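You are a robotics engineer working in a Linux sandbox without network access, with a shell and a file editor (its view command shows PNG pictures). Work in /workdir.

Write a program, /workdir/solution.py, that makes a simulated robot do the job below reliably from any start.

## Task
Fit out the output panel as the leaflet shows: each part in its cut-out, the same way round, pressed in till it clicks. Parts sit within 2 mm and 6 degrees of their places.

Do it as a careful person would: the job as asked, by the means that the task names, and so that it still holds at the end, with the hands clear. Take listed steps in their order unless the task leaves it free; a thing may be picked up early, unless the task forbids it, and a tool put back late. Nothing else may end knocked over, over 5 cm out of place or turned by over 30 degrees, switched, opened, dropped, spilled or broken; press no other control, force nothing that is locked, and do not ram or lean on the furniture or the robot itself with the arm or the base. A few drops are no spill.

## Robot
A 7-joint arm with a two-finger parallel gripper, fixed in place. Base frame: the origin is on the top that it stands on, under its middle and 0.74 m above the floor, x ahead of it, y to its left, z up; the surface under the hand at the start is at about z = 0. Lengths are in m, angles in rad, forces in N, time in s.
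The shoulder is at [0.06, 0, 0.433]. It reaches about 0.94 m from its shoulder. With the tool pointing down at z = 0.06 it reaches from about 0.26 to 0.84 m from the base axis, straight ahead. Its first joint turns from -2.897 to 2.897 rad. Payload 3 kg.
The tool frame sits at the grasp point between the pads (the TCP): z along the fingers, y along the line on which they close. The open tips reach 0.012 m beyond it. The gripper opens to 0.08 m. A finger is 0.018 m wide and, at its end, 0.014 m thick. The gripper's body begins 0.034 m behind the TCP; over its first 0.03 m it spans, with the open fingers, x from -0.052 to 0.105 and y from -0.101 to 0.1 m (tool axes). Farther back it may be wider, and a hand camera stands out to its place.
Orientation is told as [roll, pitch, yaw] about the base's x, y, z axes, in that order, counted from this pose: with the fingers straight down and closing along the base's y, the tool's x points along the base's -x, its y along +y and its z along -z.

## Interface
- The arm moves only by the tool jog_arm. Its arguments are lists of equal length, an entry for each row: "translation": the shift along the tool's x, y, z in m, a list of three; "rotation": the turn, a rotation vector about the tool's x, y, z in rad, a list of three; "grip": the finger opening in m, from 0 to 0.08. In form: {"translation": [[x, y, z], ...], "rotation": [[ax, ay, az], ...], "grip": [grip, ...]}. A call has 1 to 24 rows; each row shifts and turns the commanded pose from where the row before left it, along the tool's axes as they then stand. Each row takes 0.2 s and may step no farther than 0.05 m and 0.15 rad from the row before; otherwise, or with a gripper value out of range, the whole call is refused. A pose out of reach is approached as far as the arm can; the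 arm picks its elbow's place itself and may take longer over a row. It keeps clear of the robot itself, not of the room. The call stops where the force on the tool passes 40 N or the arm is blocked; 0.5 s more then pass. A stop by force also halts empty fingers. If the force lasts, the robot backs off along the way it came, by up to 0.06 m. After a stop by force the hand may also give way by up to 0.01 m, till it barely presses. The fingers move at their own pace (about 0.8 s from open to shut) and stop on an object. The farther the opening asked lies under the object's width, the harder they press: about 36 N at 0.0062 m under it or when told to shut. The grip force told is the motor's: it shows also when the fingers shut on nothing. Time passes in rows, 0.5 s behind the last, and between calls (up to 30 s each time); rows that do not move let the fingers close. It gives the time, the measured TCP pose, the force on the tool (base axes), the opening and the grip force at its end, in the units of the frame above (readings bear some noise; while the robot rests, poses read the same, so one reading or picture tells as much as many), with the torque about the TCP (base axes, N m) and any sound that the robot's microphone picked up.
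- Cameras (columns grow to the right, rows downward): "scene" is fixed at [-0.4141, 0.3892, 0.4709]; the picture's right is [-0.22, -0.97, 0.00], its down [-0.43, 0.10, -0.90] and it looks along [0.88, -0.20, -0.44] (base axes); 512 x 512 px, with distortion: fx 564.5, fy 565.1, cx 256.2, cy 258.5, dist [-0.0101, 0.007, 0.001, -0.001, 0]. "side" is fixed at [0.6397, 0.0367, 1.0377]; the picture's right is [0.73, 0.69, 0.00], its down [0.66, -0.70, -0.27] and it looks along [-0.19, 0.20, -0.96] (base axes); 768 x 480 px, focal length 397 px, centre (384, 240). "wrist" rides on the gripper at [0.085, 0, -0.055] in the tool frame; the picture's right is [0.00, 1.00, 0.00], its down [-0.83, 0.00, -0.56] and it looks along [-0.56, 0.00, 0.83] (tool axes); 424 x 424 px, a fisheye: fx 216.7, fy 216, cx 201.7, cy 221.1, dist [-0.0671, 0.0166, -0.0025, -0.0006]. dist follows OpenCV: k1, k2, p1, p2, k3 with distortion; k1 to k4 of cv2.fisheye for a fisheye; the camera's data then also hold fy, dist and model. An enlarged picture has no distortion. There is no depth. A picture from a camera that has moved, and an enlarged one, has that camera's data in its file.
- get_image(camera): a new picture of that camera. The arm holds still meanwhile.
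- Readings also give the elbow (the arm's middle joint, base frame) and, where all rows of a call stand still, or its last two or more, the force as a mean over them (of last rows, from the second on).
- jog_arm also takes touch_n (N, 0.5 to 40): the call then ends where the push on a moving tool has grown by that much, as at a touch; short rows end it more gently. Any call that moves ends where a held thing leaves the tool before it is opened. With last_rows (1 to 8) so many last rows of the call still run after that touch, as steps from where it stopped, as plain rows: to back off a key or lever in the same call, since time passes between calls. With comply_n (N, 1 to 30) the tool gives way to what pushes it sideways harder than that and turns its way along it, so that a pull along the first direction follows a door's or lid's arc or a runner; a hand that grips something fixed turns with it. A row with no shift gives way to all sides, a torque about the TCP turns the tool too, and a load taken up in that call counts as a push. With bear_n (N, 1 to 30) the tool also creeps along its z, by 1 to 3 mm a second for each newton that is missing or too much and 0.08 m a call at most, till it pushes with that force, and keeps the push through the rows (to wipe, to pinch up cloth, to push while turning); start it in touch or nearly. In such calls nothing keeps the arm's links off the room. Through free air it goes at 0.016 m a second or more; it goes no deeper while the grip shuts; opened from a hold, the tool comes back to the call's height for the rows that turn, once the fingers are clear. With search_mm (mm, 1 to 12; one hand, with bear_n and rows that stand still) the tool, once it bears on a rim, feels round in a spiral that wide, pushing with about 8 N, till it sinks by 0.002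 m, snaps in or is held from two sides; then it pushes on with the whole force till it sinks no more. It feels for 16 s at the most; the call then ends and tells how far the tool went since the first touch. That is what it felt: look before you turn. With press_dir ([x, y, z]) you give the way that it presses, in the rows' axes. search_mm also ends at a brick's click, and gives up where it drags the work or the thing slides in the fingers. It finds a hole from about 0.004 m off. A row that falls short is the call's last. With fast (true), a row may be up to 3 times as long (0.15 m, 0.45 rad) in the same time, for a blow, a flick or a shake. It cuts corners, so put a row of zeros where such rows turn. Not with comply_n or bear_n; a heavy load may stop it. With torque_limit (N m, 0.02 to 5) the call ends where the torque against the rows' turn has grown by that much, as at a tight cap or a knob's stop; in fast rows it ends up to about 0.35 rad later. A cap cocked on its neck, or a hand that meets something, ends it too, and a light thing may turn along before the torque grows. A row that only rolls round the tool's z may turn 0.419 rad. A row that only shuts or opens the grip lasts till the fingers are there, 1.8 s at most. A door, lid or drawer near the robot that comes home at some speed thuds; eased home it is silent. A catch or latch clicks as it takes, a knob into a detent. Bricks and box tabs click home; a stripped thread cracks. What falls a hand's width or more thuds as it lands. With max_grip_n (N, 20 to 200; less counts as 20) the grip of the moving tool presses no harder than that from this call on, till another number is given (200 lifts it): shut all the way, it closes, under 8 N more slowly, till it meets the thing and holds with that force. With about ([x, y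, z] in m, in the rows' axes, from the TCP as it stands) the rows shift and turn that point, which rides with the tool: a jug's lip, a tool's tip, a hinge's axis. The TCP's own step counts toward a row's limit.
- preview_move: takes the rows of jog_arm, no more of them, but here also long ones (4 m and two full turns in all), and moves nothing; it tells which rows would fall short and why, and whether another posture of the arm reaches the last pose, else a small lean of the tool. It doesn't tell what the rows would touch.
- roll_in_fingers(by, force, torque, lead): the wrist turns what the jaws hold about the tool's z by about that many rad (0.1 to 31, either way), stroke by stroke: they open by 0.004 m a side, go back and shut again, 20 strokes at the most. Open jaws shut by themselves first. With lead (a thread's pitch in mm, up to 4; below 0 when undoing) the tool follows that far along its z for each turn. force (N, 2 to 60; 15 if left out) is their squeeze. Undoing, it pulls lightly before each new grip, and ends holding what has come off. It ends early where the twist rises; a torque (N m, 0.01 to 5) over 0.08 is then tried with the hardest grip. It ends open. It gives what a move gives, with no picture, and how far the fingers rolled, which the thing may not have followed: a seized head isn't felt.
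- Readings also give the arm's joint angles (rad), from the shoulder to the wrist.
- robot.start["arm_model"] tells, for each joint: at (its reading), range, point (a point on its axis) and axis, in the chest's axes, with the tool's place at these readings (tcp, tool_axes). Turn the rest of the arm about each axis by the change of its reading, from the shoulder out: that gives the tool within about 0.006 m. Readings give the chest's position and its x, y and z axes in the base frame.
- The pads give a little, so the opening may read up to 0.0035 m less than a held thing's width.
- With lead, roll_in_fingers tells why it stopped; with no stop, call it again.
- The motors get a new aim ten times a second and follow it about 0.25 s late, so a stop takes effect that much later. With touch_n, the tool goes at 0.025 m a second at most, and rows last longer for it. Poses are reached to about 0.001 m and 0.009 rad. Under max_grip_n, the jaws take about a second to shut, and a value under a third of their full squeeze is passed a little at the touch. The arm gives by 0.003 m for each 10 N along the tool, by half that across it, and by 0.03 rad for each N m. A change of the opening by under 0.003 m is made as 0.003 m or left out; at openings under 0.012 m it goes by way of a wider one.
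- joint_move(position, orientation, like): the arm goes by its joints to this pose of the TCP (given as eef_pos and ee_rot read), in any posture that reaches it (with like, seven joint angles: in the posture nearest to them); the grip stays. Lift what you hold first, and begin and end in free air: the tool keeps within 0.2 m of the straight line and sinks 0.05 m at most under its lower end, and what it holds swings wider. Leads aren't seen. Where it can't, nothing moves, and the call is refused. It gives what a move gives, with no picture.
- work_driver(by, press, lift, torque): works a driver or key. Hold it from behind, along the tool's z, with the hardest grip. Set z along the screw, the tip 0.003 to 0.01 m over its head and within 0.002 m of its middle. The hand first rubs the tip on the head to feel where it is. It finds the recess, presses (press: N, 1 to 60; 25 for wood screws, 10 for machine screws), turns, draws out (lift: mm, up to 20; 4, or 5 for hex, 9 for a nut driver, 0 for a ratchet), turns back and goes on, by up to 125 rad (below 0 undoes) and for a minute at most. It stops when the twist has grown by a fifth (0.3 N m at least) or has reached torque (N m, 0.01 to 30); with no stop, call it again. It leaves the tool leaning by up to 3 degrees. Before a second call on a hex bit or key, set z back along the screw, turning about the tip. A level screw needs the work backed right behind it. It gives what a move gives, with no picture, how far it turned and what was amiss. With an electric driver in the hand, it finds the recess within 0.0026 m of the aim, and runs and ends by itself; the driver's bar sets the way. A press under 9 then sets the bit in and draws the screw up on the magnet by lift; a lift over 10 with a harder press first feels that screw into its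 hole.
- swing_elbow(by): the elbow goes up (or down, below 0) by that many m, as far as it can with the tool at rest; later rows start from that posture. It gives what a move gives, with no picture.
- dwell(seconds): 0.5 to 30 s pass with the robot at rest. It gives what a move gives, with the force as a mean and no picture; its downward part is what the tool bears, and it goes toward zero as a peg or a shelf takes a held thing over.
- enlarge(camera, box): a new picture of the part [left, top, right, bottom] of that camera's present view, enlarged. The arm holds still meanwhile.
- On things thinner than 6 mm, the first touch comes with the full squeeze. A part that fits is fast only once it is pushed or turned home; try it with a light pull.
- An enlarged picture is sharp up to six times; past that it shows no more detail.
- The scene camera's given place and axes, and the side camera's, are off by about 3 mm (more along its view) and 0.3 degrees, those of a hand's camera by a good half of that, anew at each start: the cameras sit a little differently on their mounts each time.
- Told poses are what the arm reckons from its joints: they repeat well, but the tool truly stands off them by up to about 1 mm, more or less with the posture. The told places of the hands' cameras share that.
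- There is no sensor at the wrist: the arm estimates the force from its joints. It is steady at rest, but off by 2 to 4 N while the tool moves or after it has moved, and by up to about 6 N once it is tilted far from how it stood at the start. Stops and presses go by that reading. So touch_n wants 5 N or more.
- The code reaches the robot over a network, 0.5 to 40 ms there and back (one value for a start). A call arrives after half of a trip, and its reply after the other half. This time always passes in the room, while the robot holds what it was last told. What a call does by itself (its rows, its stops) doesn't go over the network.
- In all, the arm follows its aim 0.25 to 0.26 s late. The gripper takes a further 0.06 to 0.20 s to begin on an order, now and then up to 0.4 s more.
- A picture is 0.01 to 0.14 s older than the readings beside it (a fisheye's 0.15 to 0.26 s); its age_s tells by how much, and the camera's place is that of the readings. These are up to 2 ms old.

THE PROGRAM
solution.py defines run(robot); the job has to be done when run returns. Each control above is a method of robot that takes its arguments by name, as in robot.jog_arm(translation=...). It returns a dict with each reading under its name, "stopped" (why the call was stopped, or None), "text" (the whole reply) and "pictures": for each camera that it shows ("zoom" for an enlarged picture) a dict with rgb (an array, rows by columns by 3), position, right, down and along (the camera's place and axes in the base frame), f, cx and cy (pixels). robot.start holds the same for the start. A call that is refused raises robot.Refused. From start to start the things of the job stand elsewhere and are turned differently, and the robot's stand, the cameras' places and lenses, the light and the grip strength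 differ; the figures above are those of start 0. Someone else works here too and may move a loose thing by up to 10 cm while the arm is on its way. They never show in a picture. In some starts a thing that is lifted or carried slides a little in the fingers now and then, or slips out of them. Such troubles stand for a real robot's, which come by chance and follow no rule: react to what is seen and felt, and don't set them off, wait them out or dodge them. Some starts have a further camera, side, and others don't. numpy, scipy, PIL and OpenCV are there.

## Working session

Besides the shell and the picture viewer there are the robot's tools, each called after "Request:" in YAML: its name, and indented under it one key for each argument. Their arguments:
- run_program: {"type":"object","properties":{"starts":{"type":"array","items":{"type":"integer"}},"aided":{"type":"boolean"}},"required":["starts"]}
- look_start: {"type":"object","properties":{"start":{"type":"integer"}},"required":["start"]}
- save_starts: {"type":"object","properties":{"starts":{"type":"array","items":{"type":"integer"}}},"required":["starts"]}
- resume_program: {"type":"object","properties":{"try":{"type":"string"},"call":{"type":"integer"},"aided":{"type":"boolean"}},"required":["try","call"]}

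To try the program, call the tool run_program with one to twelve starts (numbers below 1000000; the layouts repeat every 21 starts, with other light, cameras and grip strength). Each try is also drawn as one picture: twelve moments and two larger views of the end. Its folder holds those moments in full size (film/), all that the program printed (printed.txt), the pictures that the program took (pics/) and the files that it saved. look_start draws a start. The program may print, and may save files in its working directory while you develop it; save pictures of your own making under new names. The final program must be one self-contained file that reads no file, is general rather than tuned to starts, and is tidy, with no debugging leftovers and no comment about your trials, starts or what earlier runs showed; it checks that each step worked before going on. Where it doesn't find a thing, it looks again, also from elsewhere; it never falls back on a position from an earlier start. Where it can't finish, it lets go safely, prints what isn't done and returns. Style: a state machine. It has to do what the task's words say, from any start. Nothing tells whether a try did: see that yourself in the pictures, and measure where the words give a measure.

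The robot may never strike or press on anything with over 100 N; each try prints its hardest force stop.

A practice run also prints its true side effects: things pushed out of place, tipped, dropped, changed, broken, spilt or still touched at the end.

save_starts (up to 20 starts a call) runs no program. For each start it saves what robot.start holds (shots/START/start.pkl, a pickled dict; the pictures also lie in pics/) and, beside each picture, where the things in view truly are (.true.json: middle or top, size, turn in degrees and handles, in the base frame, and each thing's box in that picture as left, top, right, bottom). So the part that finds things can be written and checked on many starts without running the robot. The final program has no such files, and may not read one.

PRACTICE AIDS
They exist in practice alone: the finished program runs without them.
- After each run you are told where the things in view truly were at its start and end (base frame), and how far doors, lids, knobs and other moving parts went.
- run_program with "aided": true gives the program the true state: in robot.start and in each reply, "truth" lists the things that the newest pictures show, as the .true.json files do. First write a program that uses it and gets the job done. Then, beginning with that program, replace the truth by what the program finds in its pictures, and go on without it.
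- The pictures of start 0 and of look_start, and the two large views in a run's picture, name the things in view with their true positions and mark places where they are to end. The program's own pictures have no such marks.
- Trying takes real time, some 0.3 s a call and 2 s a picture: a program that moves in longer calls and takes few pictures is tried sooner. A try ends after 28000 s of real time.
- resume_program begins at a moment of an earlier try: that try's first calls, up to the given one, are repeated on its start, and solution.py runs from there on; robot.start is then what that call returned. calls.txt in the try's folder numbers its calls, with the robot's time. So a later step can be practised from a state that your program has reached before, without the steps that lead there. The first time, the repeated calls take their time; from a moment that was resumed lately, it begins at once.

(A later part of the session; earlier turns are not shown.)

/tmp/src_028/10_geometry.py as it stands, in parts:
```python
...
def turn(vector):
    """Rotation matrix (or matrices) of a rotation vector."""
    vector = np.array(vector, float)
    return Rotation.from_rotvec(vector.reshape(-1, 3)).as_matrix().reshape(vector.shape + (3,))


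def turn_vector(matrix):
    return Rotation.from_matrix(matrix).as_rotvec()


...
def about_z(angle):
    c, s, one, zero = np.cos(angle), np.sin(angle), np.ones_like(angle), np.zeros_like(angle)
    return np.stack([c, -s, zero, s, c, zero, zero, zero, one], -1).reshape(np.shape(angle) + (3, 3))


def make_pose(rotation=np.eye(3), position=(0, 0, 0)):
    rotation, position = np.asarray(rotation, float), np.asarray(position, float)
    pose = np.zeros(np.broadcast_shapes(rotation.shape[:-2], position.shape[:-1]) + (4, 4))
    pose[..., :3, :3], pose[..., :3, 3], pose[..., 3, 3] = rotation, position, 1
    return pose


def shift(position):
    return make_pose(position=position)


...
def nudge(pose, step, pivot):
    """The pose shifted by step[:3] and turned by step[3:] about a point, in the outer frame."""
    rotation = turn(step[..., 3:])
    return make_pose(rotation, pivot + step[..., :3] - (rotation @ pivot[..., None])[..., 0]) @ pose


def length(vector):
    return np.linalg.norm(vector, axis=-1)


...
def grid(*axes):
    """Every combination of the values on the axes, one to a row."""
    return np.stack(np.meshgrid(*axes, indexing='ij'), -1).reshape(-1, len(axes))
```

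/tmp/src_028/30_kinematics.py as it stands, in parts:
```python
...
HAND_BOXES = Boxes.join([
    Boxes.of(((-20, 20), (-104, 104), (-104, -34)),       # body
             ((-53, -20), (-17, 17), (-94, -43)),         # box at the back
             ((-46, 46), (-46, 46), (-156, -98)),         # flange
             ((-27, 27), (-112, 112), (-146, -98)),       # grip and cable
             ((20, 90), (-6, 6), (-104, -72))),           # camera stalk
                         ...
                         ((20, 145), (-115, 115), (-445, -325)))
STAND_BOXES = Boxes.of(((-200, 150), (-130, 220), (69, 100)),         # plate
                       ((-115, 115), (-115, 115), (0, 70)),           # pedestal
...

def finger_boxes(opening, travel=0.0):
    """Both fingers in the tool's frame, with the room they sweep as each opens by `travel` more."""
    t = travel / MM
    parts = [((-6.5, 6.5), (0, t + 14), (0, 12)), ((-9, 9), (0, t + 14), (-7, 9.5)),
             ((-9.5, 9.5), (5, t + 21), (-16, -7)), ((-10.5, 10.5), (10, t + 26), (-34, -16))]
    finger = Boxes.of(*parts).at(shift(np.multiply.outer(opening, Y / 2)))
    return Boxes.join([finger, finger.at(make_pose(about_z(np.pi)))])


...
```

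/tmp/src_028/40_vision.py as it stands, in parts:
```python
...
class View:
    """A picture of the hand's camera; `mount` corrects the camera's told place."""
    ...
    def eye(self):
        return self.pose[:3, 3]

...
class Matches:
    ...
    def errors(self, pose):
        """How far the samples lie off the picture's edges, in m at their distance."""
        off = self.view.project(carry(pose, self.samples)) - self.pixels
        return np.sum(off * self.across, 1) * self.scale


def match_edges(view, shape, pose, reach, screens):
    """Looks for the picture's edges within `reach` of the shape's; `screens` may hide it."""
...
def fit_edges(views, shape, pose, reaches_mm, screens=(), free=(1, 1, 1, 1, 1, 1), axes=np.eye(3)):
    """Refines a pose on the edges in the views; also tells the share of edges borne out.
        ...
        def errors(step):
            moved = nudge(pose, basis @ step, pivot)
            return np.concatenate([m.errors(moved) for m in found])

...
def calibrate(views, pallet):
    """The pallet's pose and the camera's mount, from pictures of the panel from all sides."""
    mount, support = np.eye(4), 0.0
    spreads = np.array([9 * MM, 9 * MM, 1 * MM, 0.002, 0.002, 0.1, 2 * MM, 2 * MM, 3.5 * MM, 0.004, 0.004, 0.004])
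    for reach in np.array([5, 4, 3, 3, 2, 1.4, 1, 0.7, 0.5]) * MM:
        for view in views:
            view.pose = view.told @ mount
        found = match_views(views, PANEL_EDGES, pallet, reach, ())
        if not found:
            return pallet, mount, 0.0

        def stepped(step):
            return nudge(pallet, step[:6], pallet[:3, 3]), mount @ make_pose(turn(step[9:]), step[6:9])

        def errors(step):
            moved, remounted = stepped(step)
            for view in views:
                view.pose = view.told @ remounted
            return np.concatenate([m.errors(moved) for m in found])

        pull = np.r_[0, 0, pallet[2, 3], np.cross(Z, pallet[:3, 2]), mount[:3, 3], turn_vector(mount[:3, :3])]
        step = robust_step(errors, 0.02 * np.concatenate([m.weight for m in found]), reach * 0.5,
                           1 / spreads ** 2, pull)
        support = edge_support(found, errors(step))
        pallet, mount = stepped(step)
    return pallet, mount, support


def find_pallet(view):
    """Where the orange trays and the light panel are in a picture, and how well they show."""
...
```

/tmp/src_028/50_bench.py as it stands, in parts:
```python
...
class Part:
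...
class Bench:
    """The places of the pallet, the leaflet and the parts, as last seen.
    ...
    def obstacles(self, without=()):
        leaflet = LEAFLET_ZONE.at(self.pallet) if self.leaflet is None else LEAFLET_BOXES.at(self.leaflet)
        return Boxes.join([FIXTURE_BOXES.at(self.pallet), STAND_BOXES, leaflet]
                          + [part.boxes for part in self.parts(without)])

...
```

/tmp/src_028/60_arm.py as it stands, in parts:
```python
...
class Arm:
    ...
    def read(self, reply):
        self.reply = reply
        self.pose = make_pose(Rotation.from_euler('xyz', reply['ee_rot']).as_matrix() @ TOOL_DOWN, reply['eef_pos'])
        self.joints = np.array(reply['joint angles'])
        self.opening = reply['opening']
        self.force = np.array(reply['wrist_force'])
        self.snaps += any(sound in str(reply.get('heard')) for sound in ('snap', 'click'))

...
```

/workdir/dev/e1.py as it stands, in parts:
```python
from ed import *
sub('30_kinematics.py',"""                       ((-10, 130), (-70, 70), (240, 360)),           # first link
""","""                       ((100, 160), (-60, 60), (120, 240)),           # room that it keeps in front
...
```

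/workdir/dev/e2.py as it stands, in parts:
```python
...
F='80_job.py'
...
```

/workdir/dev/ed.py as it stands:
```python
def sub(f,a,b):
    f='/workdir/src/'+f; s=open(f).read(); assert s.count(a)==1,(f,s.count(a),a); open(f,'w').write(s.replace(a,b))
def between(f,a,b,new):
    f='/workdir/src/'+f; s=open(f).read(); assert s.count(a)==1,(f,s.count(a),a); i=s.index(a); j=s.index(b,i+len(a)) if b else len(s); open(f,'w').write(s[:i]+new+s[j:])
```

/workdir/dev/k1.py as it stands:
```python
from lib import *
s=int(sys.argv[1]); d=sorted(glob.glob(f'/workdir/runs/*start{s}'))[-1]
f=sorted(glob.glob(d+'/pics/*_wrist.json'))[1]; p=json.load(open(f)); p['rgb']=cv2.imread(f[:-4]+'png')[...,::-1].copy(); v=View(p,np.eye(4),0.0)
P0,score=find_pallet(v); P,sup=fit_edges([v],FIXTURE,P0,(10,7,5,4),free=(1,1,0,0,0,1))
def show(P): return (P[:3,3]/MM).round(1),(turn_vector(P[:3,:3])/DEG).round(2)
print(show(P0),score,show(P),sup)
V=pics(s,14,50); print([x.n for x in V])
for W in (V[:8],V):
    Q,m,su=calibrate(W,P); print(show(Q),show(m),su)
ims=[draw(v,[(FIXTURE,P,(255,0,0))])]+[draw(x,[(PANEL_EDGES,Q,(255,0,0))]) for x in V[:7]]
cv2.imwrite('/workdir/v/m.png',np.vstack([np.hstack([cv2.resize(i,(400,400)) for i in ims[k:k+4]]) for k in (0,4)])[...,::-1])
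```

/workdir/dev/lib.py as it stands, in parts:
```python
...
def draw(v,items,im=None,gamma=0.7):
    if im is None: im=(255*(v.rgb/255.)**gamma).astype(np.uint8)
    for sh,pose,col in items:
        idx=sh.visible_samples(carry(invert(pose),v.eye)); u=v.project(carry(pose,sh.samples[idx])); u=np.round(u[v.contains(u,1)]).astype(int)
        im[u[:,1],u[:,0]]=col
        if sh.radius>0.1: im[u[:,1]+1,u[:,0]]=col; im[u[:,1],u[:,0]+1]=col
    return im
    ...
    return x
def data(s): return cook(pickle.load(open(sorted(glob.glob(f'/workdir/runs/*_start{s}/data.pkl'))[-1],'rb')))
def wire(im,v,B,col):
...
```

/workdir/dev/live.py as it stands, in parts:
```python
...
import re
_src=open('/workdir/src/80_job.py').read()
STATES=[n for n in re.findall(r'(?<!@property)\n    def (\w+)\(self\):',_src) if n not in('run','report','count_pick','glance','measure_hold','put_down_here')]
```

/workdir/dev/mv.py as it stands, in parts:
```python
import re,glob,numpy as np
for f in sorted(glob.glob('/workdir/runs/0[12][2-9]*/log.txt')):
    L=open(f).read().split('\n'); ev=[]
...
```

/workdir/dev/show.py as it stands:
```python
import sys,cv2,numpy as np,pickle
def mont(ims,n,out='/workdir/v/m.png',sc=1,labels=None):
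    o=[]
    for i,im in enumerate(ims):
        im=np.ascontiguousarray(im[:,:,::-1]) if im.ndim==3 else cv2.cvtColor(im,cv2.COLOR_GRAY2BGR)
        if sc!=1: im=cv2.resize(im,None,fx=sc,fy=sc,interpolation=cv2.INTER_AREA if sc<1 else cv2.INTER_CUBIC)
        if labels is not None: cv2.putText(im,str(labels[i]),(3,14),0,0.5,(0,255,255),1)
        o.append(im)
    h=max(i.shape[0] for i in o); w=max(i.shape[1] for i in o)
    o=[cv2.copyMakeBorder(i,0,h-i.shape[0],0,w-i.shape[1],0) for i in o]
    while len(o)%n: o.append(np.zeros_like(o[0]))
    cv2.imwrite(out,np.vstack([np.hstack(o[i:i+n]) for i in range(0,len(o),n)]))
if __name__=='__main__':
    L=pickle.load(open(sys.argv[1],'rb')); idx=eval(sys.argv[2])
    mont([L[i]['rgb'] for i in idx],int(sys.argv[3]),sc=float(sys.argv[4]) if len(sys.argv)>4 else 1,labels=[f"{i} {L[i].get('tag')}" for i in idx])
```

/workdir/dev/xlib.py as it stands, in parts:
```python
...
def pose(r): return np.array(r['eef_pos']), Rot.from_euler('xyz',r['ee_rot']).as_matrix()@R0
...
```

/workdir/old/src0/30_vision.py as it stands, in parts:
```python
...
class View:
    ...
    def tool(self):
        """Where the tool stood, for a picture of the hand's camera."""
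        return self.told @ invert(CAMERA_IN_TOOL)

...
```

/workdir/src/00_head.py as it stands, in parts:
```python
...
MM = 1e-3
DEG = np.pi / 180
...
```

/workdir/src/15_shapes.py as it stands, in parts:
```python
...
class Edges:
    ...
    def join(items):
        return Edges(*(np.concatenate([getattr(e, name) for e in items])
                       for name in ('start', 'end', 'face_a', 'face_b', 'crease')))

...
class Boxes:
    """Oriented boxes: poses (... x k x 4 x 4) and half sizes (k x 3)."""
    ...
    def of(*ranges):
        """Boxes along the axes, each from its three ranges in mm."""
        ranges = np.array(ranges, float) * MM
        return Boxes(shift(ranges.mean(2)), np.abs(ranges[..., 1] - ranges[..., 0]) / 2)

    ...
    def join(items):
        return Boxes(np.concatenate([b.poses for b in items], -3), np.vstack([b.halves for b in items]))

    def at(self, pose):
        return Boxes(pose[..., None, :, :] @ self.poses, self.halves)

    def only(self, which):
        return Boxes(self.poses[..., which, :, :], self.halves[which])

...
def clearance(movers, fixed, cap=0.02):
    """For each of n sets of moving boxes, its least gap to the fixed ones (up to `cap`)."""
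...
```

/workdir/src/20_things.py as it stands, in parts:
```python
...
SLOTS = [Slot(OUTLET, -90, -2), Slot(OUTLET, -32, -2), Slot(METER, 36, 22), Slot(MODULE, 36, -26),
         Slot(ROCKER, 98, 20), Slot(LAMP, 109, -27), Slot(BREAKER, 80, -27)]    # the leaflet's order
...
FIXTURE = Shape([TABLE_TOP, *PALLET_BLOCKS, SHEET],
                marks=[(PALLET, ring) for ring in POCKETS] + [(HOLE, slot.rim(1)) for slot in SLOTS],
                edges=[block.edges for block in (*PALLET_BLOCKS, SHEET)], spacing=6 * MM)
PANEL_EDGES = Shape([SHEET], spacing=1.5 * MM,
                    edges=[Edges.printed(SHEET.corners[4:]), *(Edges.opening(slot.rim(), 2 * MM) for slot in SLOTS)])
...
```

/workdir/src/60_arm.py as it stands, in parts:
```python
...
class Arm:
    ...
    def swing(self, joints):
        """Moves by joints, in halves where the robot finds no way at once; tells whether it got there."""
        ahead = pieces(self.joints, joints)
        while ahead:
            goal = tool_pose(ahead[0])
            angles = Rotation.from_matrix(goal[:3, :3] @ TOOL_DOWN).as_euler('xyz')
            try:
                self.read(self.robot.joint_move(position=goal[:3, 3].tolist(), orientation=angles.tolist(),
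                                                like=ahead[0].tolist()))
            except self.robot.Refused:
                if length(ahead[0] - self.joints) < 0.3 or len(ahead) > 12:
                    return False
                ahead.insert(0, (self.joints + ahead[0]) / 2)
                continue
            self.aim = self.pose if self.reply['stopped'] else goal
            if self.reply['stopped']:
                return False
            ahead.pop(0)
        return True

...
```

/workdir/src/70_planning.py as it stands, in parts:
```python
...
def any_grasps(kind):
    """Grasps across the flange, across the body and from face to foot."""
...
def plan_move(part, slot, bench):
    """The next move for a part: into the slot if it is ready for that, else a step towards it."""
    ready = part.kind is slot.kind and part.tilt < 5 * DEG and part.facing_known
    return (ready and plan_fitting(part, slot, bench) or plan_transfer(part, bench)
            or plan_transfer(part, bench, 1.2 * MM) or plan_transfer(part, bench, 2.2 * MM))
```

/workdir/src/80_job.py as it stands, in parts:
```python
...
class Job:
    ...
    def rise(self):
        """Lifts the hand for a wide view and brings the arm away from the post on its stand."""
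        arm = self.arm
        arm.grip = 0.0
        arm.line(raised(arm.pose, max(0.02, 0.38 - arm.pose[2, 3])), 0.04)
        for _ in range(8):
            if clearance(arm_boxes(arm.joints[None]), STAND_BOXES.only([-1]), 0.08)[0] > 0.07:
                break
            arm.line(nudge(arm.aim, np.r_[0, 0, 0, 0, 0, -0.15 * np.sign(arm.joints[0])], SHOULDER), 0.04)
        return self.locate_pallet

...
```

View /workdir/v/m.png

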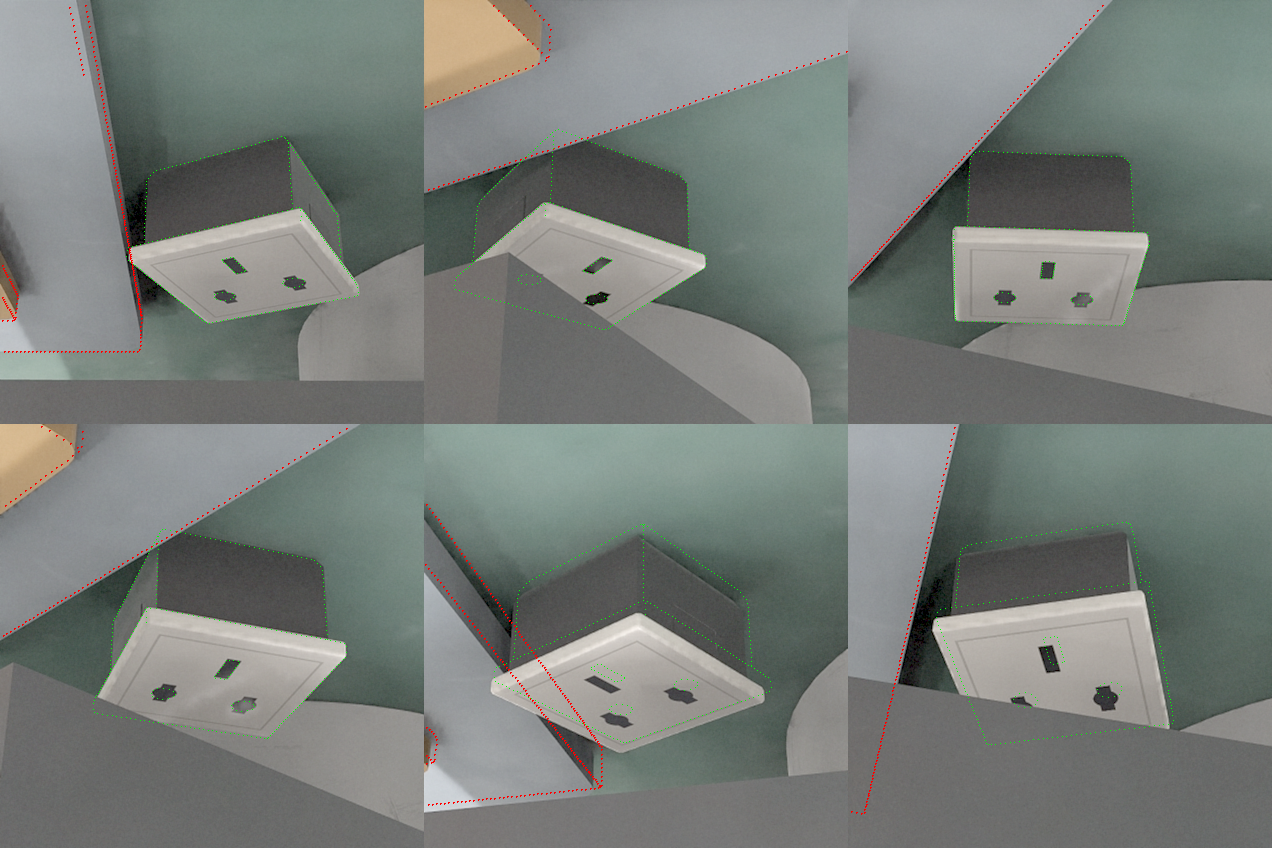

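```bash
cd /workdir/dev; export OMP_NUM_THREADS=1 OPENBLAS_NUM_THREADS=1; grep -n "STAND_BOXES" ../src/*.py; python - <<'E'
from ed import *
between('30_kinematics.py','STAND_BOXES = Boxes.of(','\n\ndef finger_boxes','''PEDESTAL_BOXES = Boxes.join([Boxes.of(((-113, 113), (-47, 47), (0, 70))).at(make_pose(about_z(degrees * DEG)))
                             for degrees in (0, 45, 90, 135)])
POST_BOX = Boxes.of(((-186, -134), (144, 196), (125, 1200)))
STAND_BOXES = Boxes.join([
    PEDESTAL_BOXES, POST_BOX,
    Boxes.of(((-200, 150), (-130, 220), (69, 100)),       # plate
             ((-100, 133), (-90, 90), (100, 240)),        # foot of the arm
             ((100, 160), (-60, 60), (120, 240)),         # room that it keeps in front
             ((-10, 130), (-70, 70), (240, 360)),         # first link
             ((-45, 165), (-105, 105), (360, 500)),       # shoulder
             ((-205, -115), (125, 215), (100, 125)))])    # foot of the post
''')
sub('80_job.py','STAND_BOXES.only([-1])','POST_BOX')
sub('40_vision.py','''    mount, support = np.eye(4), 0.0
''','''    mount, support = np.eye(4), 0.0
    guesses = pallet @ shift(grid([-12, -6, 0, 6, 12], [-12, -6, 0, 6, 12], [0]) * MM)
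    pallet = max((fit_edges(views[:6], PANEL_EDGES, guess, (4, 3, 2), free=(1, 1, 0, 0, 0, 1)) for guess in guesses),
                 key=lambda fit: fit[1])[0]
''')
E
time python k1.py 129
cat > k4.py <<'E'
from lib import *
def hard(s):
    H=pickle.load(open('/workdir/dev/hard.pkl','rb'))[s]; b=Bench(H['pallet']); b.leaflet=H['leaflet']; b.white=H['white']
    b.fitted={sl:Part(sl.kind,b.pallet@sl.seat) for sl in SLOTS[:H['nf']]}; p=Part(BYNAME[H['kind']],H['pose'],True); b.loose=[p]; return b,p,SLOTS[H['nf']]
if __name__=='__main__':
    b,p,sl=hard(138); print(plan_move(p,sl,b))
    g=any_grasps(p.kind); T=p.pose@g.poses; k=(T[:,2,2]<0)&(abs(T[:,2,1])<.8); T=T[k]; g=g[k]; ob=b.obstacles([p])
    for name,B in (('fingers',finger_boxes(g.spans,2*MM)),('hand',HAND_BOXES)):
        c=clearance(B.at(T),ob); print(name,np.sort(c)[::-1][:10]/MM,(c>0).sum())
E
python k4.py
```

```text
../src/30_kinematics.py:27:STAND_BOXES = Boxes.of(((-200, 150), (-130, 220), (69, 100)),         # plate
../src/50_bench.py:5:STAND = STAND_BOXES.grown(3 * MM).as_screen()
../src/50_bench.py:81:        return Boxes.join([FIXTURE_BOXES.at(self.pallet), STAND_BOXES, leaflet]
../src/80_job.py:62:            if clearance(arm_boxes(arm.joints[None]), STAND_BOXES.only([-1]), 0.08)[0] > 0.07:
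../src/80_job.py:71:                arm.travel(np.array([heading, -0.2, 0, 2.2, 0, 1.15, 0]), STAND_BOXES)
(array([455., 235.,   0.]), array([ 0.,  0., -2.])) 0.5802283 (array([458.7, 232.8,  -0. ]), array([-0.  ,  0.  ,  0.05])) 0.5568316053200993
[16, 17, 21, 22, 26, 27, 30, 31, 35, 36, 40, 41, 44, 45, 49, 50]
(array([455.3, 240.4,  -0. ]), array([-0.02, -0.06, -0.27])) (array([0.6, 0.4, 1.8]), array([-0.07, -0.02, -0.12])) 0.6377890699660307
(array([455.5, 240.3,  -0.4]), array([-0.01, -0.05, -0.35])) (array([0.8, 0.3, 1.9]), array([ 0.02, -0.06, -0.12])) 0.46297049191076045
None
fingers [11.686 11.686 11.666 11.666 11.615 11.615 11.608 11.608 11.553 11.553] 1866
hand [-10.649 -10.649 -10.796 -12.286 -14.392 -14.428 -14.465 -15.149 -15.149 -15.149] 0
real	0m4.058s
user	0m3.989s
sys	0m0.068s
```

```bash
cd /workdir/dev; export OMP_NUM_THREADS=1 OPENBLAS_NUM_THREADS=1; cat >> k1.py <<'E'
Q,m,su=calibrate(V[:8],P)
for x in V:
    x.pose=x.told@m; q,s=fit_edges([x],PANEL_EDGES,Q,(4,3,2,1,.7,.5),free=(1,1,0,0,0,0)); q2,s2=fit_edges([x],PANEL_EDGES,q,(2,1,.7,.5))
    print(x.n,((q-Q)[:2,3]/MM).round(1),round(s,2),round(s2,2),(x.tool[:3,3]/MM).round(),x.tool[:3,0].round(2),json.load(open(d+f'/pics/{x.n:03d}_zoom.json'))['age_s'])
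mont([draw(x,[(PANEL_EDGES,Q,(255,0,0))]) for x in V[::2]],4,sc=.8,labels=[x.n for x in V[::2]])
E
python k1.py 129
```

```text
(array([455., 235.,   0.]), array([ 0.,  0., -2.])) 0.5802283 (array([458.7, 232.8,  -0. ]), array([-0.  ,  0.  ,  0.05])) 0.5568316053200993
[16, 17, 21, 22, 26, 27, 30, 31, 35, 36, 40, 41, 44, 45, 49, 50]
(array([455.3, 240.4,  -0. ]), array([-0.02, -0.06, -0.27])) (array([0.6, 0.4, 1.8]), array([-0.07, -0.02, -0.12])) 0.6377890699660307
(array([455.5, 240.3,  -0.4]), array([-0.01, -0.05, -0.35])) (array([0.8, 0.3, 1.9]), array([ 0.02, -0.06, -0.12])) 0.46297049191076045
16 [-0.3  0.1] 0.91 0.99 [494. 232. 196.] [ 0.97 -0.   -0.24] 0.232
17 [-0.9 -0. ] 0.91 0.93 [494. 232. 196.] [ 0.97 -0.   -0.24] 0.229
21 [ 2.3 -0. ] 0.84 0.97 [472. 236. 198.] [-0.97 -0.26  0.02] 0.212
22 [2.1 0. ] 0.95 0.98 [472. 236. 198.] [-0.97 -0.26  0.02] 0.222
26 [-0.3  0. ] 0.95 0.98 [464. 296. 185.] [ 0.    0.89 -0.46] 0.228
27 [ 0.  -0.1] 0.94 0.97 [464. 296. 185.] [ 0.    0.89 -0.46] 0.225
30 [ 1.  -1.2] 0.69 0.98 [479. 172. 185.] [ 0.23 -0.86 -0.45] 0.229
31 [-0.  -1.1] 0.91 0.96 [479. 172. 185.] [ 0.23 -0.86 -0.45] 0.225
35 [-0.3  0.7] 0.9 0.97 [455. 234. 199.] [ 0.97 -0.26  0.02] 0.233
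36 [-1.1  0.9] 0.96 0.98 [455. 234. 199.] [ 0.97 -0.26  0.02] 0.219
40 [0.3 0.9] 0.87 0.95 [433. 233. 196.] [-0.97  0.   -0.24] 0.212
41 [0.5 1.2] 0.83 0.98 [433. 233. 196.] [-0.97  0.   -0.24] 0.209
44 [ 0.6 -2. ] 0.91 0.95 [466. 224. 198.] [-0.26  0.97  0.02] 0.216
45 [ 0.4 -2. ] 0.93 0.95 [466. 224. 198.] [-0.26  0.97  0.02] 0.226
49 [ 1.8 -1.1] 0.88 0.98 [456. 203. 196.] [-0.25 -0.94 -0.24] 0.22
50 [ 1.5 -0.8] 0.94 0.97 [456. 203. 196.] [-0.25 -0.94 -0.24] 0.217
```

View /workdir/v/m.png

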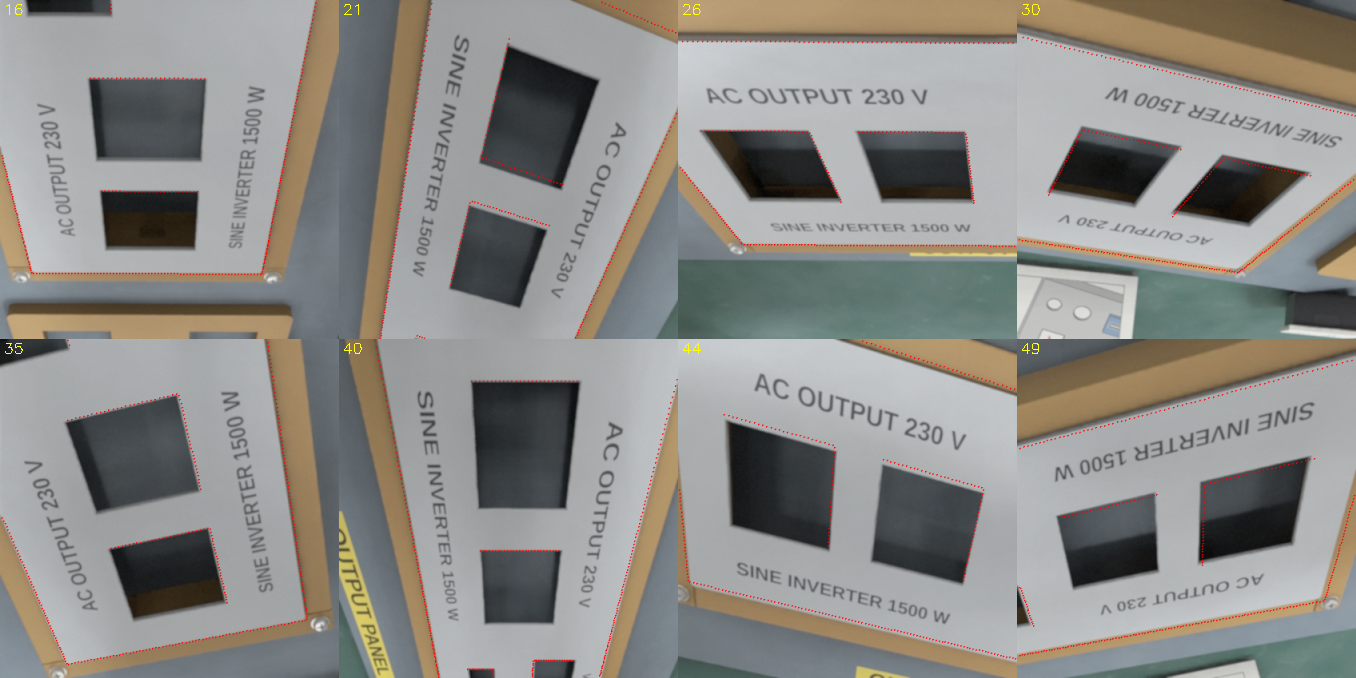

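```bash
cd /workdir/dev; export OMP_NUM_THREADS=1 OPENBLAS_NUM_THREADS=1; cat > k5.py <<'E'
from lib import *
def load(d):
    f=sorted(glob.glob(d+'/pics/*_wrist.json'))[1]; p=json.load(open(f)); p['rgb']=cv2.imread(f[:-4]+'png')[...,::-1].copy(); v=View(p,np.eye(4),0.0)
    P0,score=find_pallet(v); P,sup=fit_edges([v],FIXTURE,P0,(10,7,5,4),free=(1,1,0,0,0,1))
    V=[]
    for f in sorted(glob.glob(d+'/pics/0*_zoom.json'))[:20]:
        p=json.load(open(f)); p['rgb']=cv2.imread(f[:-4]+'png')[...,::-1].copy(); V.append(View(p,np.eye(4),0.0))
    return P,V[4:]
def show(P): return f'{(P[:3,3]/MM).round(1)} {(turn_vector(P[:3,:3])/DEG).round(2)}'
if __name__=='__main__':
  P,V=load('/workdir/runs/029_start129')
  Q,m,su=calibrate(V[:8],P)
  from scipy.optimize import least_squares
  for W in (V[:8],V[8:],V):
    M=[]
    for x in W:
        x.pose=x.told@m; q,s=fit_edges([x],PANEL_EDGES,Q,(4,3,2,1,.7,.5),free=(1,1,0,0,0,0)); q2,s2=fit_edges([x],PANEL_EDGES,q,(2,1,.7,.5))
        M.append(match_edges(x,PANEL_EDGES,q2,.5*MM,()))
    def res(p):
        mm=make_pose(turn(p[9:12]),p[6:9]); QQ=nudge(Q,p[:6],Q[:3,3])
        for x in W: x.pose=x.told@mm
        return np.concatenate([a.errors(QQ)*a.weight for a in M])/MM
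    r=least_squares(res,np.zeros(12),loss='soft_l1',f_scale=.3,x_scale=1e-3); p=r.x
    print(show(nudge(Q,p[:6],Q[:3,3])),'|',show(make_pose(turn(p[9:12]),p[6:9])),'rms',np.sqrt(np.mean(res(p)**2)))
E
python k5.py
```

```text
[455.3 239.9  -6.3] [ 0.03 -0.23  0.13] | [-0.5 -5.   5.1] [-0.14  0.37 -0.29] rms 0.18569006589908066
[456.4 240.5 -13.3] [ 0.04 -0.25  1.8 ] | [-5.1 -8.2 11.3] [ 0.03  1.75 -1.36] rms 0.3830945115669399
[455.6 240.2  -4.8] [ 0.22 -0.34  0.33] | [-1.2 -3.1  4.3] [-0.01  0.58 -0.38] rms 0.48951915477987035
```

```bash
cd /workdir/dev; export OMP_NUM_THREADS=1 OPENBLAS_NUM_THREADS=1; cat > k6.py <<'E'
from k5 import *
D=sorted(sum((glob.glob(f'/workdir/runs/{p}_start*') for p in ('018','022','023','028','029')),[]))[int(sys.argv[1])::2]
for d in D:
    try: P,V=load(d)
    except Exception as e: print(d,e); continue
    if V[0].eye[2]>.34: V=V[4:]
    V=V[:8]; Q,m,su=calibrate(V,P); F=[]
    for x in V: x.pose=x.told@m; F.append(fit_edges([x],PANEL_EDGES,Q,(2,1.2,.7),free=(1,1,0,0,0,0)))
    print(d.split('start')[1],f'rough {length((P-Q)[:2,3])/MM:.1f} sup {su:.2f} each {np.mean([f[1] for f in F]):.2f} max {max(length((f[0]-Q)[:2,3]) for f in F)/MM:.1f} z {Q[2,3]/MM:.1f}',show(m),flush=True)
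E
(python k6.py 0 > o1.txt &); python k6.py 1 > o2.txt; sleep 5; sort -k5 -n o1.txt o2.txt
```

```text
135 rough 16.8 sup 0.36 each 0.43 max 2.2 z -0.1 [0.9 0.3 0.9] [-0.05  0.05 -0.01]
86 rough 19.8 sup 0.37 each 0.41 max 1.4 z -0.2 [0.9 0.8 0.4] [-0.    0.07 -0.03]
93 rough 17.6 sup 0.37 each 0.41 max 2.5 z 0.2 [-0.2  0.2  0.5] [-0.11  0.02  0.06]
131 rough 10.8 sup 0.39 each 0.55 max 1.7 z 0.2 [ 1.3 -1.5  2.1] [0.02 0.08 0.02]
70 rough 8.7 sup 0.42 each 0.49 max 2.2 z 0.5 [ 2.  -0.6  3.1] [ 0.1   0.08 -0.03]
129 rough 8.3 sup 0.64 each 0.87 max 2.3 z -0.0 [0.6 0.4 1.8] [-0.07 -0.02 -0.12]
94 rough 2.8 sup 0.77 each 0.92 max 1.2 z -0.2 [-0.3  0.2 -0.8] [ 0.17 -0.02  0.04]
104 rough 6.1 sup 0.82 each 0.96 max 1.7 z 0.1 [1. 1. 1.] [-0.03  0.09  0.15]
138 rough 2.2 sup 0.83 each 0.97 max 0.8 z -1.4 [-1.2  0.6  2.2] [-0.06 -0.01  0.09]
108 rough 2.2 sup 0.89 each 0.95 max 0.6 z 0.4 [ 1.7 -0.2  0.6] [0.   0.11 0.06]
99 rough 2.2 sup 0.89 each 0.96 max 0.7 z 0.5 [ 0.4 -0.5  0.9] [ 0.01 -0.02 -0.07]
63 rough 1.5 sup 0.90 each 0.95 max 0.3 z -0.4 [ 1.4  0.3 -0.1] [0.06 0.07 0.02]
101 rough 2.1 sup 0.91 each 0.97 max 0.7 z -0.1 [1.7 0.8 3.2] [ 0.04  0.01 -0.08]
121 rough 2.4 sup 0.91 each 0.95 max 0.6 z 0.2 [1.4 1.5 3.1] [0.06 0.03 0.  ]
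137 rough 2.4 sup 0.91 each 0.94 max 0.5 z -0.0 [ 1.1 -1.2 -2.2] [ 0.06 -0.03 -0.07]
72 rough 4.8 sup 0.91 each 0.94 max 0.4 z 0.2 [ 2.2 -0.  -2.9] [ 0.01  0.05 -0.02]
84 rough 3.9 sup 0.91 each 0.97 max 0.4 z -1.2 [0.9 0.9 0.7] [0.01 0.09 0.09]
102 rough 3.3 sup 0.92 each 0.95 max 0.3 z -1.1 [ 1.3 -1.4  0.8] [ 0.05  0.05 -0.03]
105 rough 2.0 sup 0.92 each 0.97 max 0.6 z -0.4 [-0.2 -1.4  0.3] [0.12 0.03 0.12]
74 rough 1.6 sup 0.92 each 0.98 max 0.7 z 0.1 [ 0.8 -1.1 -1.4] [0.   0.04 0.01]
87 rough 0.3 sup 0.92 each 0.96 max 0.7 z -0.8 [ 1.1 -0.4 -2.7] [-0.1   0.05  0.03]
92 rough 0.6 sup 0.92 each 0.97 max 0.3 z -0.1 [0.4 0.7 0. ] [ 0.03 -0.02 -0.14]
96 rough 1.4 sup 0.92 each 0.97 max 0.6 z 0.2 [1.2 0.1 1.6] [-0.01 -0.01 -0.03]
97 rough 4.1 sup 0.92 each 0.95 max 0.3 z 0.4 [ 1.6 -1.2 -2.1] [ 0.05  0.03 -0.04]
100 rough 2.0 sup 0.93 each 0.95 max 0.2 z 0.1 [ 0.3 -1.2 -0.3] [ 0.1  -0.    0.08]
113 rough 3.0 sup 0.93 each 0.97 max 0.4 z 0.5 [ 0.6 -0.5 -1.9] [-0.02  0.01 -0.13]
130 rough 2.2 sup 0.93 each 0.97 max 0.4 z -0.3 [ 1.5 -0.6 -1.2] [ 0.03  0.01 -0.04]
132 rough 0.5 sup 0.93 each 0.96 max 0.4 z -0.4 [ 0.1 -0.2  2.3] [-0.02 -0.01 -0.04]
66 rough 2.9 sup 0.93 each 0.95 max 0.3 z -0.0 [ 1.  -0.8  2.5] [0.13 0.15 0.12]
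71 rough 1.9 sup 0.93 each 0.97 max 0.4 z 0.7 [0.4 0.6 1.8] [ 0.13 -0.04  0.01]
90 rough 3.9 sup 0.93 each 0.96 max 0.3 z -0.4 [1.  1.7 2.7] [-0.07  0.   -0.04]
98 rough 3.0 sup 0.93 each 0.96 max 0.3 z 0.2 [ 0.3 -1.  -2.3] [0.12 0.   0.01]
112 rough 1.1 sup 0.94 each 0.97 max 0.4 z 0.4 [ 0.4 -0.7  3.8] [ 0.05  0.   -0.01]
114 rough 0.1 sup 0.94 each 0.97 max 0.6 z -0.4 [-0.5 -0.8  3. ] [0.12 0.07 0.21]
115 rough 4.0 sup 0.94 each 0.96 max 0.3 z 0.2 [ 3.  -0.2 -0.4] [ 0.06  0.13 -0.01]
117 rough 1.1 sup 0.94 each 0.97 max 0.3 z 0.1 [ 0.1 -1.1  1.9] [-0.03 -0.04 -0.01]
127 rough 4.5 sup 0.94 each 0.96 max 0.5 z 0.2 [ 2.   0.1 -0.1] [0.04 0.06 0.02]
81 rough 2.4 sup 0.94 each 0.97 max 0.4 z -0.6 [ 0.1 -0.6  0.7] [ 0.15 -0.01 -0.01]
85 rough 3.6 sup 0.94 each 0.97 max 0.5 z 0.4 [ 2.2 -0.6 -3.2] [ 0.14  0.07 -0.  ]
89 rough 4.2 sup 0.94 each 0.98 max 0.4 z -0.2 [-2.2 -1.5 -2.4] [ 0.1  -0.11 -0.05]
95 rough 2.5 sup 0.94 each 0.96 max 0.3 z -0.1 [ 1.7 -1.9  1.2] [ 0.13  0.   -0.03]
103 rough 3.7 sup 0.95 each 0.98 max 0.3 z -0.6 [1.  1.3 1.9] [-0.06  0.02  0.  ]
106 rough 1.3 sup 0.95 each 0.98 max 0.6 z 0.6 [ 0.8  0.7 -0.1] [ 0.09  0.02 -0.01]
107 rough 2.8 sup 0.95 each 0.97 max 0.4 z 0.1 [ 0.5 -0.2  2.9] [-0.04  0.05 -0.04]
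110 rough 1.6 sup 0.95 each 0.98 max 0.3 z 0.3 [ 1.  -0.5  3.4] [ 0.12  0.02 -0.02]
111 rough 2.4 sup 0.95 each 0.98 max 0.4 z -0.1 [ 0.2 -1.6  0.2] [ 0.09 -0.09 -0.15]
122 rough 0.6 sup 0.95 each 0.98 max 0.3 z -0.2 [-0.2 -1.   1.4] [0.05 0.04 0.07]
128 rough 2.8 sup 0.95 each 0.98 max 0.3 z -0.2 [ 0.8  0.3 -3. ] [0.02 0.02 0.  ]
133 rough 1.7 sup 0.95 each 0.98 max 0.4 z -0.1 [2.2 1.3 3. ] [ 0.09  0.   -0.15]
65 rough 1.1 sup 0.95 each 0.98 max 0.2 z 0.1 [-0.1  0.8 -2.1] [ 0.15  0.01 -0.01]
68 rough 0.3 sup 0.95 each 0.97 max 0.3 z 0.3 [ 0.5 -0.4  1. ] [ 0.08 -0.08 -0.15]
76 rough 4.8 sup 0.95 each 0.96 max 0.2 z -0.0 [-1.3 -1.   1.7] [-0.12 -0.12 -0.06]
109 rough 0.5 sup 0.96 each 0.98 max 0.3 z 0.1 [ 0.2 -0.5  0.4] [0.1  0.04 0.1 ]
134 rough 2.8 sup 0.96 each 0.98 max 0.3 z 0.1 [ 1.2  1.1 -0.2] [-0.04  0.14  0.12]
73 rough 2.1 sup 0.96 each 0.98 max 0.3 z 0.5 [0.6 0.9 1. ] [-0.06 -0.02 -0.01]
75 rough 3.5 sup 0.96 each 0.97 max 0.2 z 0.0 [ 2.  -1.1 -1.5] [0.   0.09 0.05]
83 rough 1.4 sup 0.96 each 0.98 max 0.2 z -0.2 [ 1.  -0.9  1.2] [ 0.07 -0.05 -0.06]
88 rough 3.3 sup 0.96 each 0.98 max 0.3 z 0.1 [ 0.2 -2.5 -3.2] [0.   0.06 0.07]
91 rough 3.8 sup 0.96 each 0.98 max 0.5 z -0.4 [-0.9  1.4  4.4] [ 0.09 -0.03  0.03]
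136 rough 0.5 sup 0.97 each 0.98 max 0.2 z -0.6 [-1.2 -0.1  0.7] [ 0.06 -0.01  0.09]
```

```bash
cd /workdir/dev; export OMP_NUM_THREADS=1 OPENBLAS_NUM_THREADS=1; for s in 135 86 93 131 70; do echo $s $(ls ../runs/0[12]*_start$s/pics | grep json | head -16 | sed 's/.json//'); done
cat > k7.py <<'E'
from k5 import *
for s in (104,94):
    d=sorted(glob.glob(f'/workdir/runs/*_start{s}'))[-1]; P,V=load(d); V=V[:8]; Q,m,su=calibrate(V,P)
    for x in V: x.pose=x.told@m; q,s=fit_edges([x],PANEL_EDGES,Q,(2,1.2,.7),free=(1,1,0,0,0,0)); print(((q-Q)[:2,3]/MM).round(1),round(s,2),(x.tool[:3,3]/MM).round())
    L=open(d+'/log.txt').read(); a=L.index('== measure_panel'); print('\n'.join(l[:190] for l in L[a:L.index('== choose')].split('\n') if 'joint_move' in l or 'dwell' in l))
E
python k7.py
```

```text
135 000_scene 000_side 000_wrist 003_wrist 007_zoom 008_zoom 012_zoom 013_zoom 016_zoom 017_zoom 021_zoom 022_zoom 026_zoom 027_zoom 030_zoom 031_zoom
86 000_scene 000_side 000_wrist 003_wrist 007_zoom 008_zoom 012_zoom 013_zoom 016_zoom 017_zoom 021_zoom 022_zoom 026_zoom 027_zoom 030_zoom 031_zoom
93 000_scene 000_side 000_wrist 003_wrist 007_zoom 008_zoom 012_zoom 013_zoom 017_zoom 018_zoom 022_zoom 023_zoom 027_zoom 028_zoom 031_zoom 032_zoom
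131 000_scene 000_side 000_wrist 003_wrist 007_zoom 008_zoom 012_zoom 013_zoom 016_zoom 017_zoom 021_zoom 022_zoom 026_zoom 027_zoom 030_zoom 031_zoom
70 000_scene 000_side 000_wrist 003_wrist 007_zoom 008_zoom 012_zoom 013_zoom 016_zoom 017_zoom 021_zoom 022_zoom 026_zoom 027_zoom 030_zoom 032_zoom
[0. 0.] 0.97 [434. 295. 196.]
[-0.  0.] 0.97 [434. 295. 196.]
[-0.   0.1] 0.99 [411. 293. 198.]
[-0.4  0. ] 0.98 [411. 293. 198.]
[ 0.7 -0. ] 0.91 [435. 233. 185.]
[ 0.7 -0.1] 0.95 [435. 233. 185.]
[-1.1 -0.3] 0.96 [389. 349. 185.]
[-1.7 -0.1] 0.94 [389. 349. 185.]
  #12 joint_move t=14.5 real=10+1.7 {} [0.4341, 0.2951, 0.1955] F=[1.2, -0.9, 2.5] op=0.0 dq=0.01 q=[0.65, 0.31, -0.0, 2.31, 0.13, 0.76, -2.86] 
  #13 dwell t=15.5 real=11+0.5 {'seconds': 0.5} [0.4343, 0.2952, 0.1955] F=[1.1, -0.9, 2.5] op=0.0 {'mean force': [1.14, -1.01, 2.52]}
  #16 joint_move t=20.3 real=13+2.6 {} [0.4116, 0.2924, 0.1983] F=[0.6, -0.1, -0.4] op=0.0 dq=0.03 q=[0.71, 0.2, -0.02, 2.53, 0.02, 0.43, 0.15] 
  #17 dwell t=21.3 real=15+0.7 {'seconds': 0.5} [0.4116, 0.2924, 0.1983] F=[0.6, 0.0, -0.4] op=0.0 {'mean force': [0.64, -0.06, -0.4]}
  #20 joint_move t=25.4 real=17+2.1 {} [0.435, 0.233, 0.185] F=[0.4, -0.4, 2.7] op=0.0 dq=0.03 q=[0.35, 0.24, 0.12, 2.5, 0.85, 0.61, -2.39] 
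  #21 dwell t=26.4 real=19+1.0 {'seconds': 0.5} [0.435, 0.233, 0.1849] F=[0.3, -0.4, 2.7] op=0.0 {'mean force': [0.32, -0.44, 2.72]}
  #24 joint_move t=29.3 real=21+1.5 {} [0.3891, 0.3496, 0.1854] F=[0.5, -1.7, 0.3] op=0.0 dq=0.02 q=[0.39, 0.45, 0.54, 2.21, -0.73, 1.0, -3.52] 
  #25 dwell t=30.3 real=23+0.5 {'seconds': 0.5} [0.3889, 0.3494, 0.1853] F=[0.6, -1.7, 0.2] op=0.0 {'mean force': [0.56, -1.69, 0.27]}
[-0. -0.] 0.93 [489. 291. 196.]
[-0. -0.] 0.97 [489. 291. 196.]
[0. 0.] 0.97 [466. 295. 199.]
[-1.1 -0.2] 0.8 [466. 295. 199.]
[0.1 0. ] 0.97 [458. 355. 185.]
[-0.3  0.1] 0.96 [458. 355. 185.]
[0.4 1. ] 0.83 [474. 231. 184.]
[0.1 0.6] 0.94 [474. 231. 184.]
  #12 joint_move t=13.3 real=9+1.8 {} [0.4889, 0.2915, 0.1958] F=[1.7, 1.6, -1.7] op=0.0 dq=0.05 q=[0.44, 0.39, 0.13, 2.18, 0.12, 0.78, -2.67] 
  #13 dwell t=14.3 real=11+0.9 {'seconds': 0.5} [0.4889, 0.2916, 0.1956] F=[1.7, 1.5, -1.8] op=0.0 {'mean force': [1.7, 1.51, -1.8]}
  #16 joint_move t=19.2 real=13+2.4 {} [0.4659, 0.2946, 0.1984] F=[-0.1, 1.2, -0.4] op=0.0 dq=0.01 q=[0.62, 0.29, 0.01, 2.38, 0.01, 0.49, 0.36] 
  #17 dwell t=20.2 real=16+0.7 {'seconds': 0.5} [0.466, 0.2947, 0.1986] F=[-0.2, 1.3, -0.4] op=0.0 {'mean force': [-0.17, 1.31, -0.44]}
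  #20 joint_move t=26.1 real=17+3.3 {} [0.4585, 0.3552, 0.1849] F=[0.1, 1.3, -0.5] op=0.0 dq=0.04 q=[0.41, 0.57, 0.44, 1.97, -0.62, 1.11, -3.47] 
  #21 dwell t=27.2 real=20+0.7 {'seconds': 0.5} [0.4585, 0.3553, 0.1849] F=[0.1, 1.2, -0.5] op=0.0 {'mean force': [0.11, 1.24, -0.47]}
  #24 joint_move t=30.1 real=22+1.8 {} [0.4737, 0.231, 0.1847] F=[-1.6, 3.9, -1.1] op=0.0 dq=0.04 q=[0.42, 0.29, 0.03, 2.44, 1.0, 0.55, -2.29] 
  #25 dwell t=31.1 real=24+0.5 {'seconds': 0.5} [0.4736, 0.231, 0.1846] F=[-1.6, 3.9, -1.0] op=0.0 {'mean force': [-1.57, 3.89, -1.06]}
```

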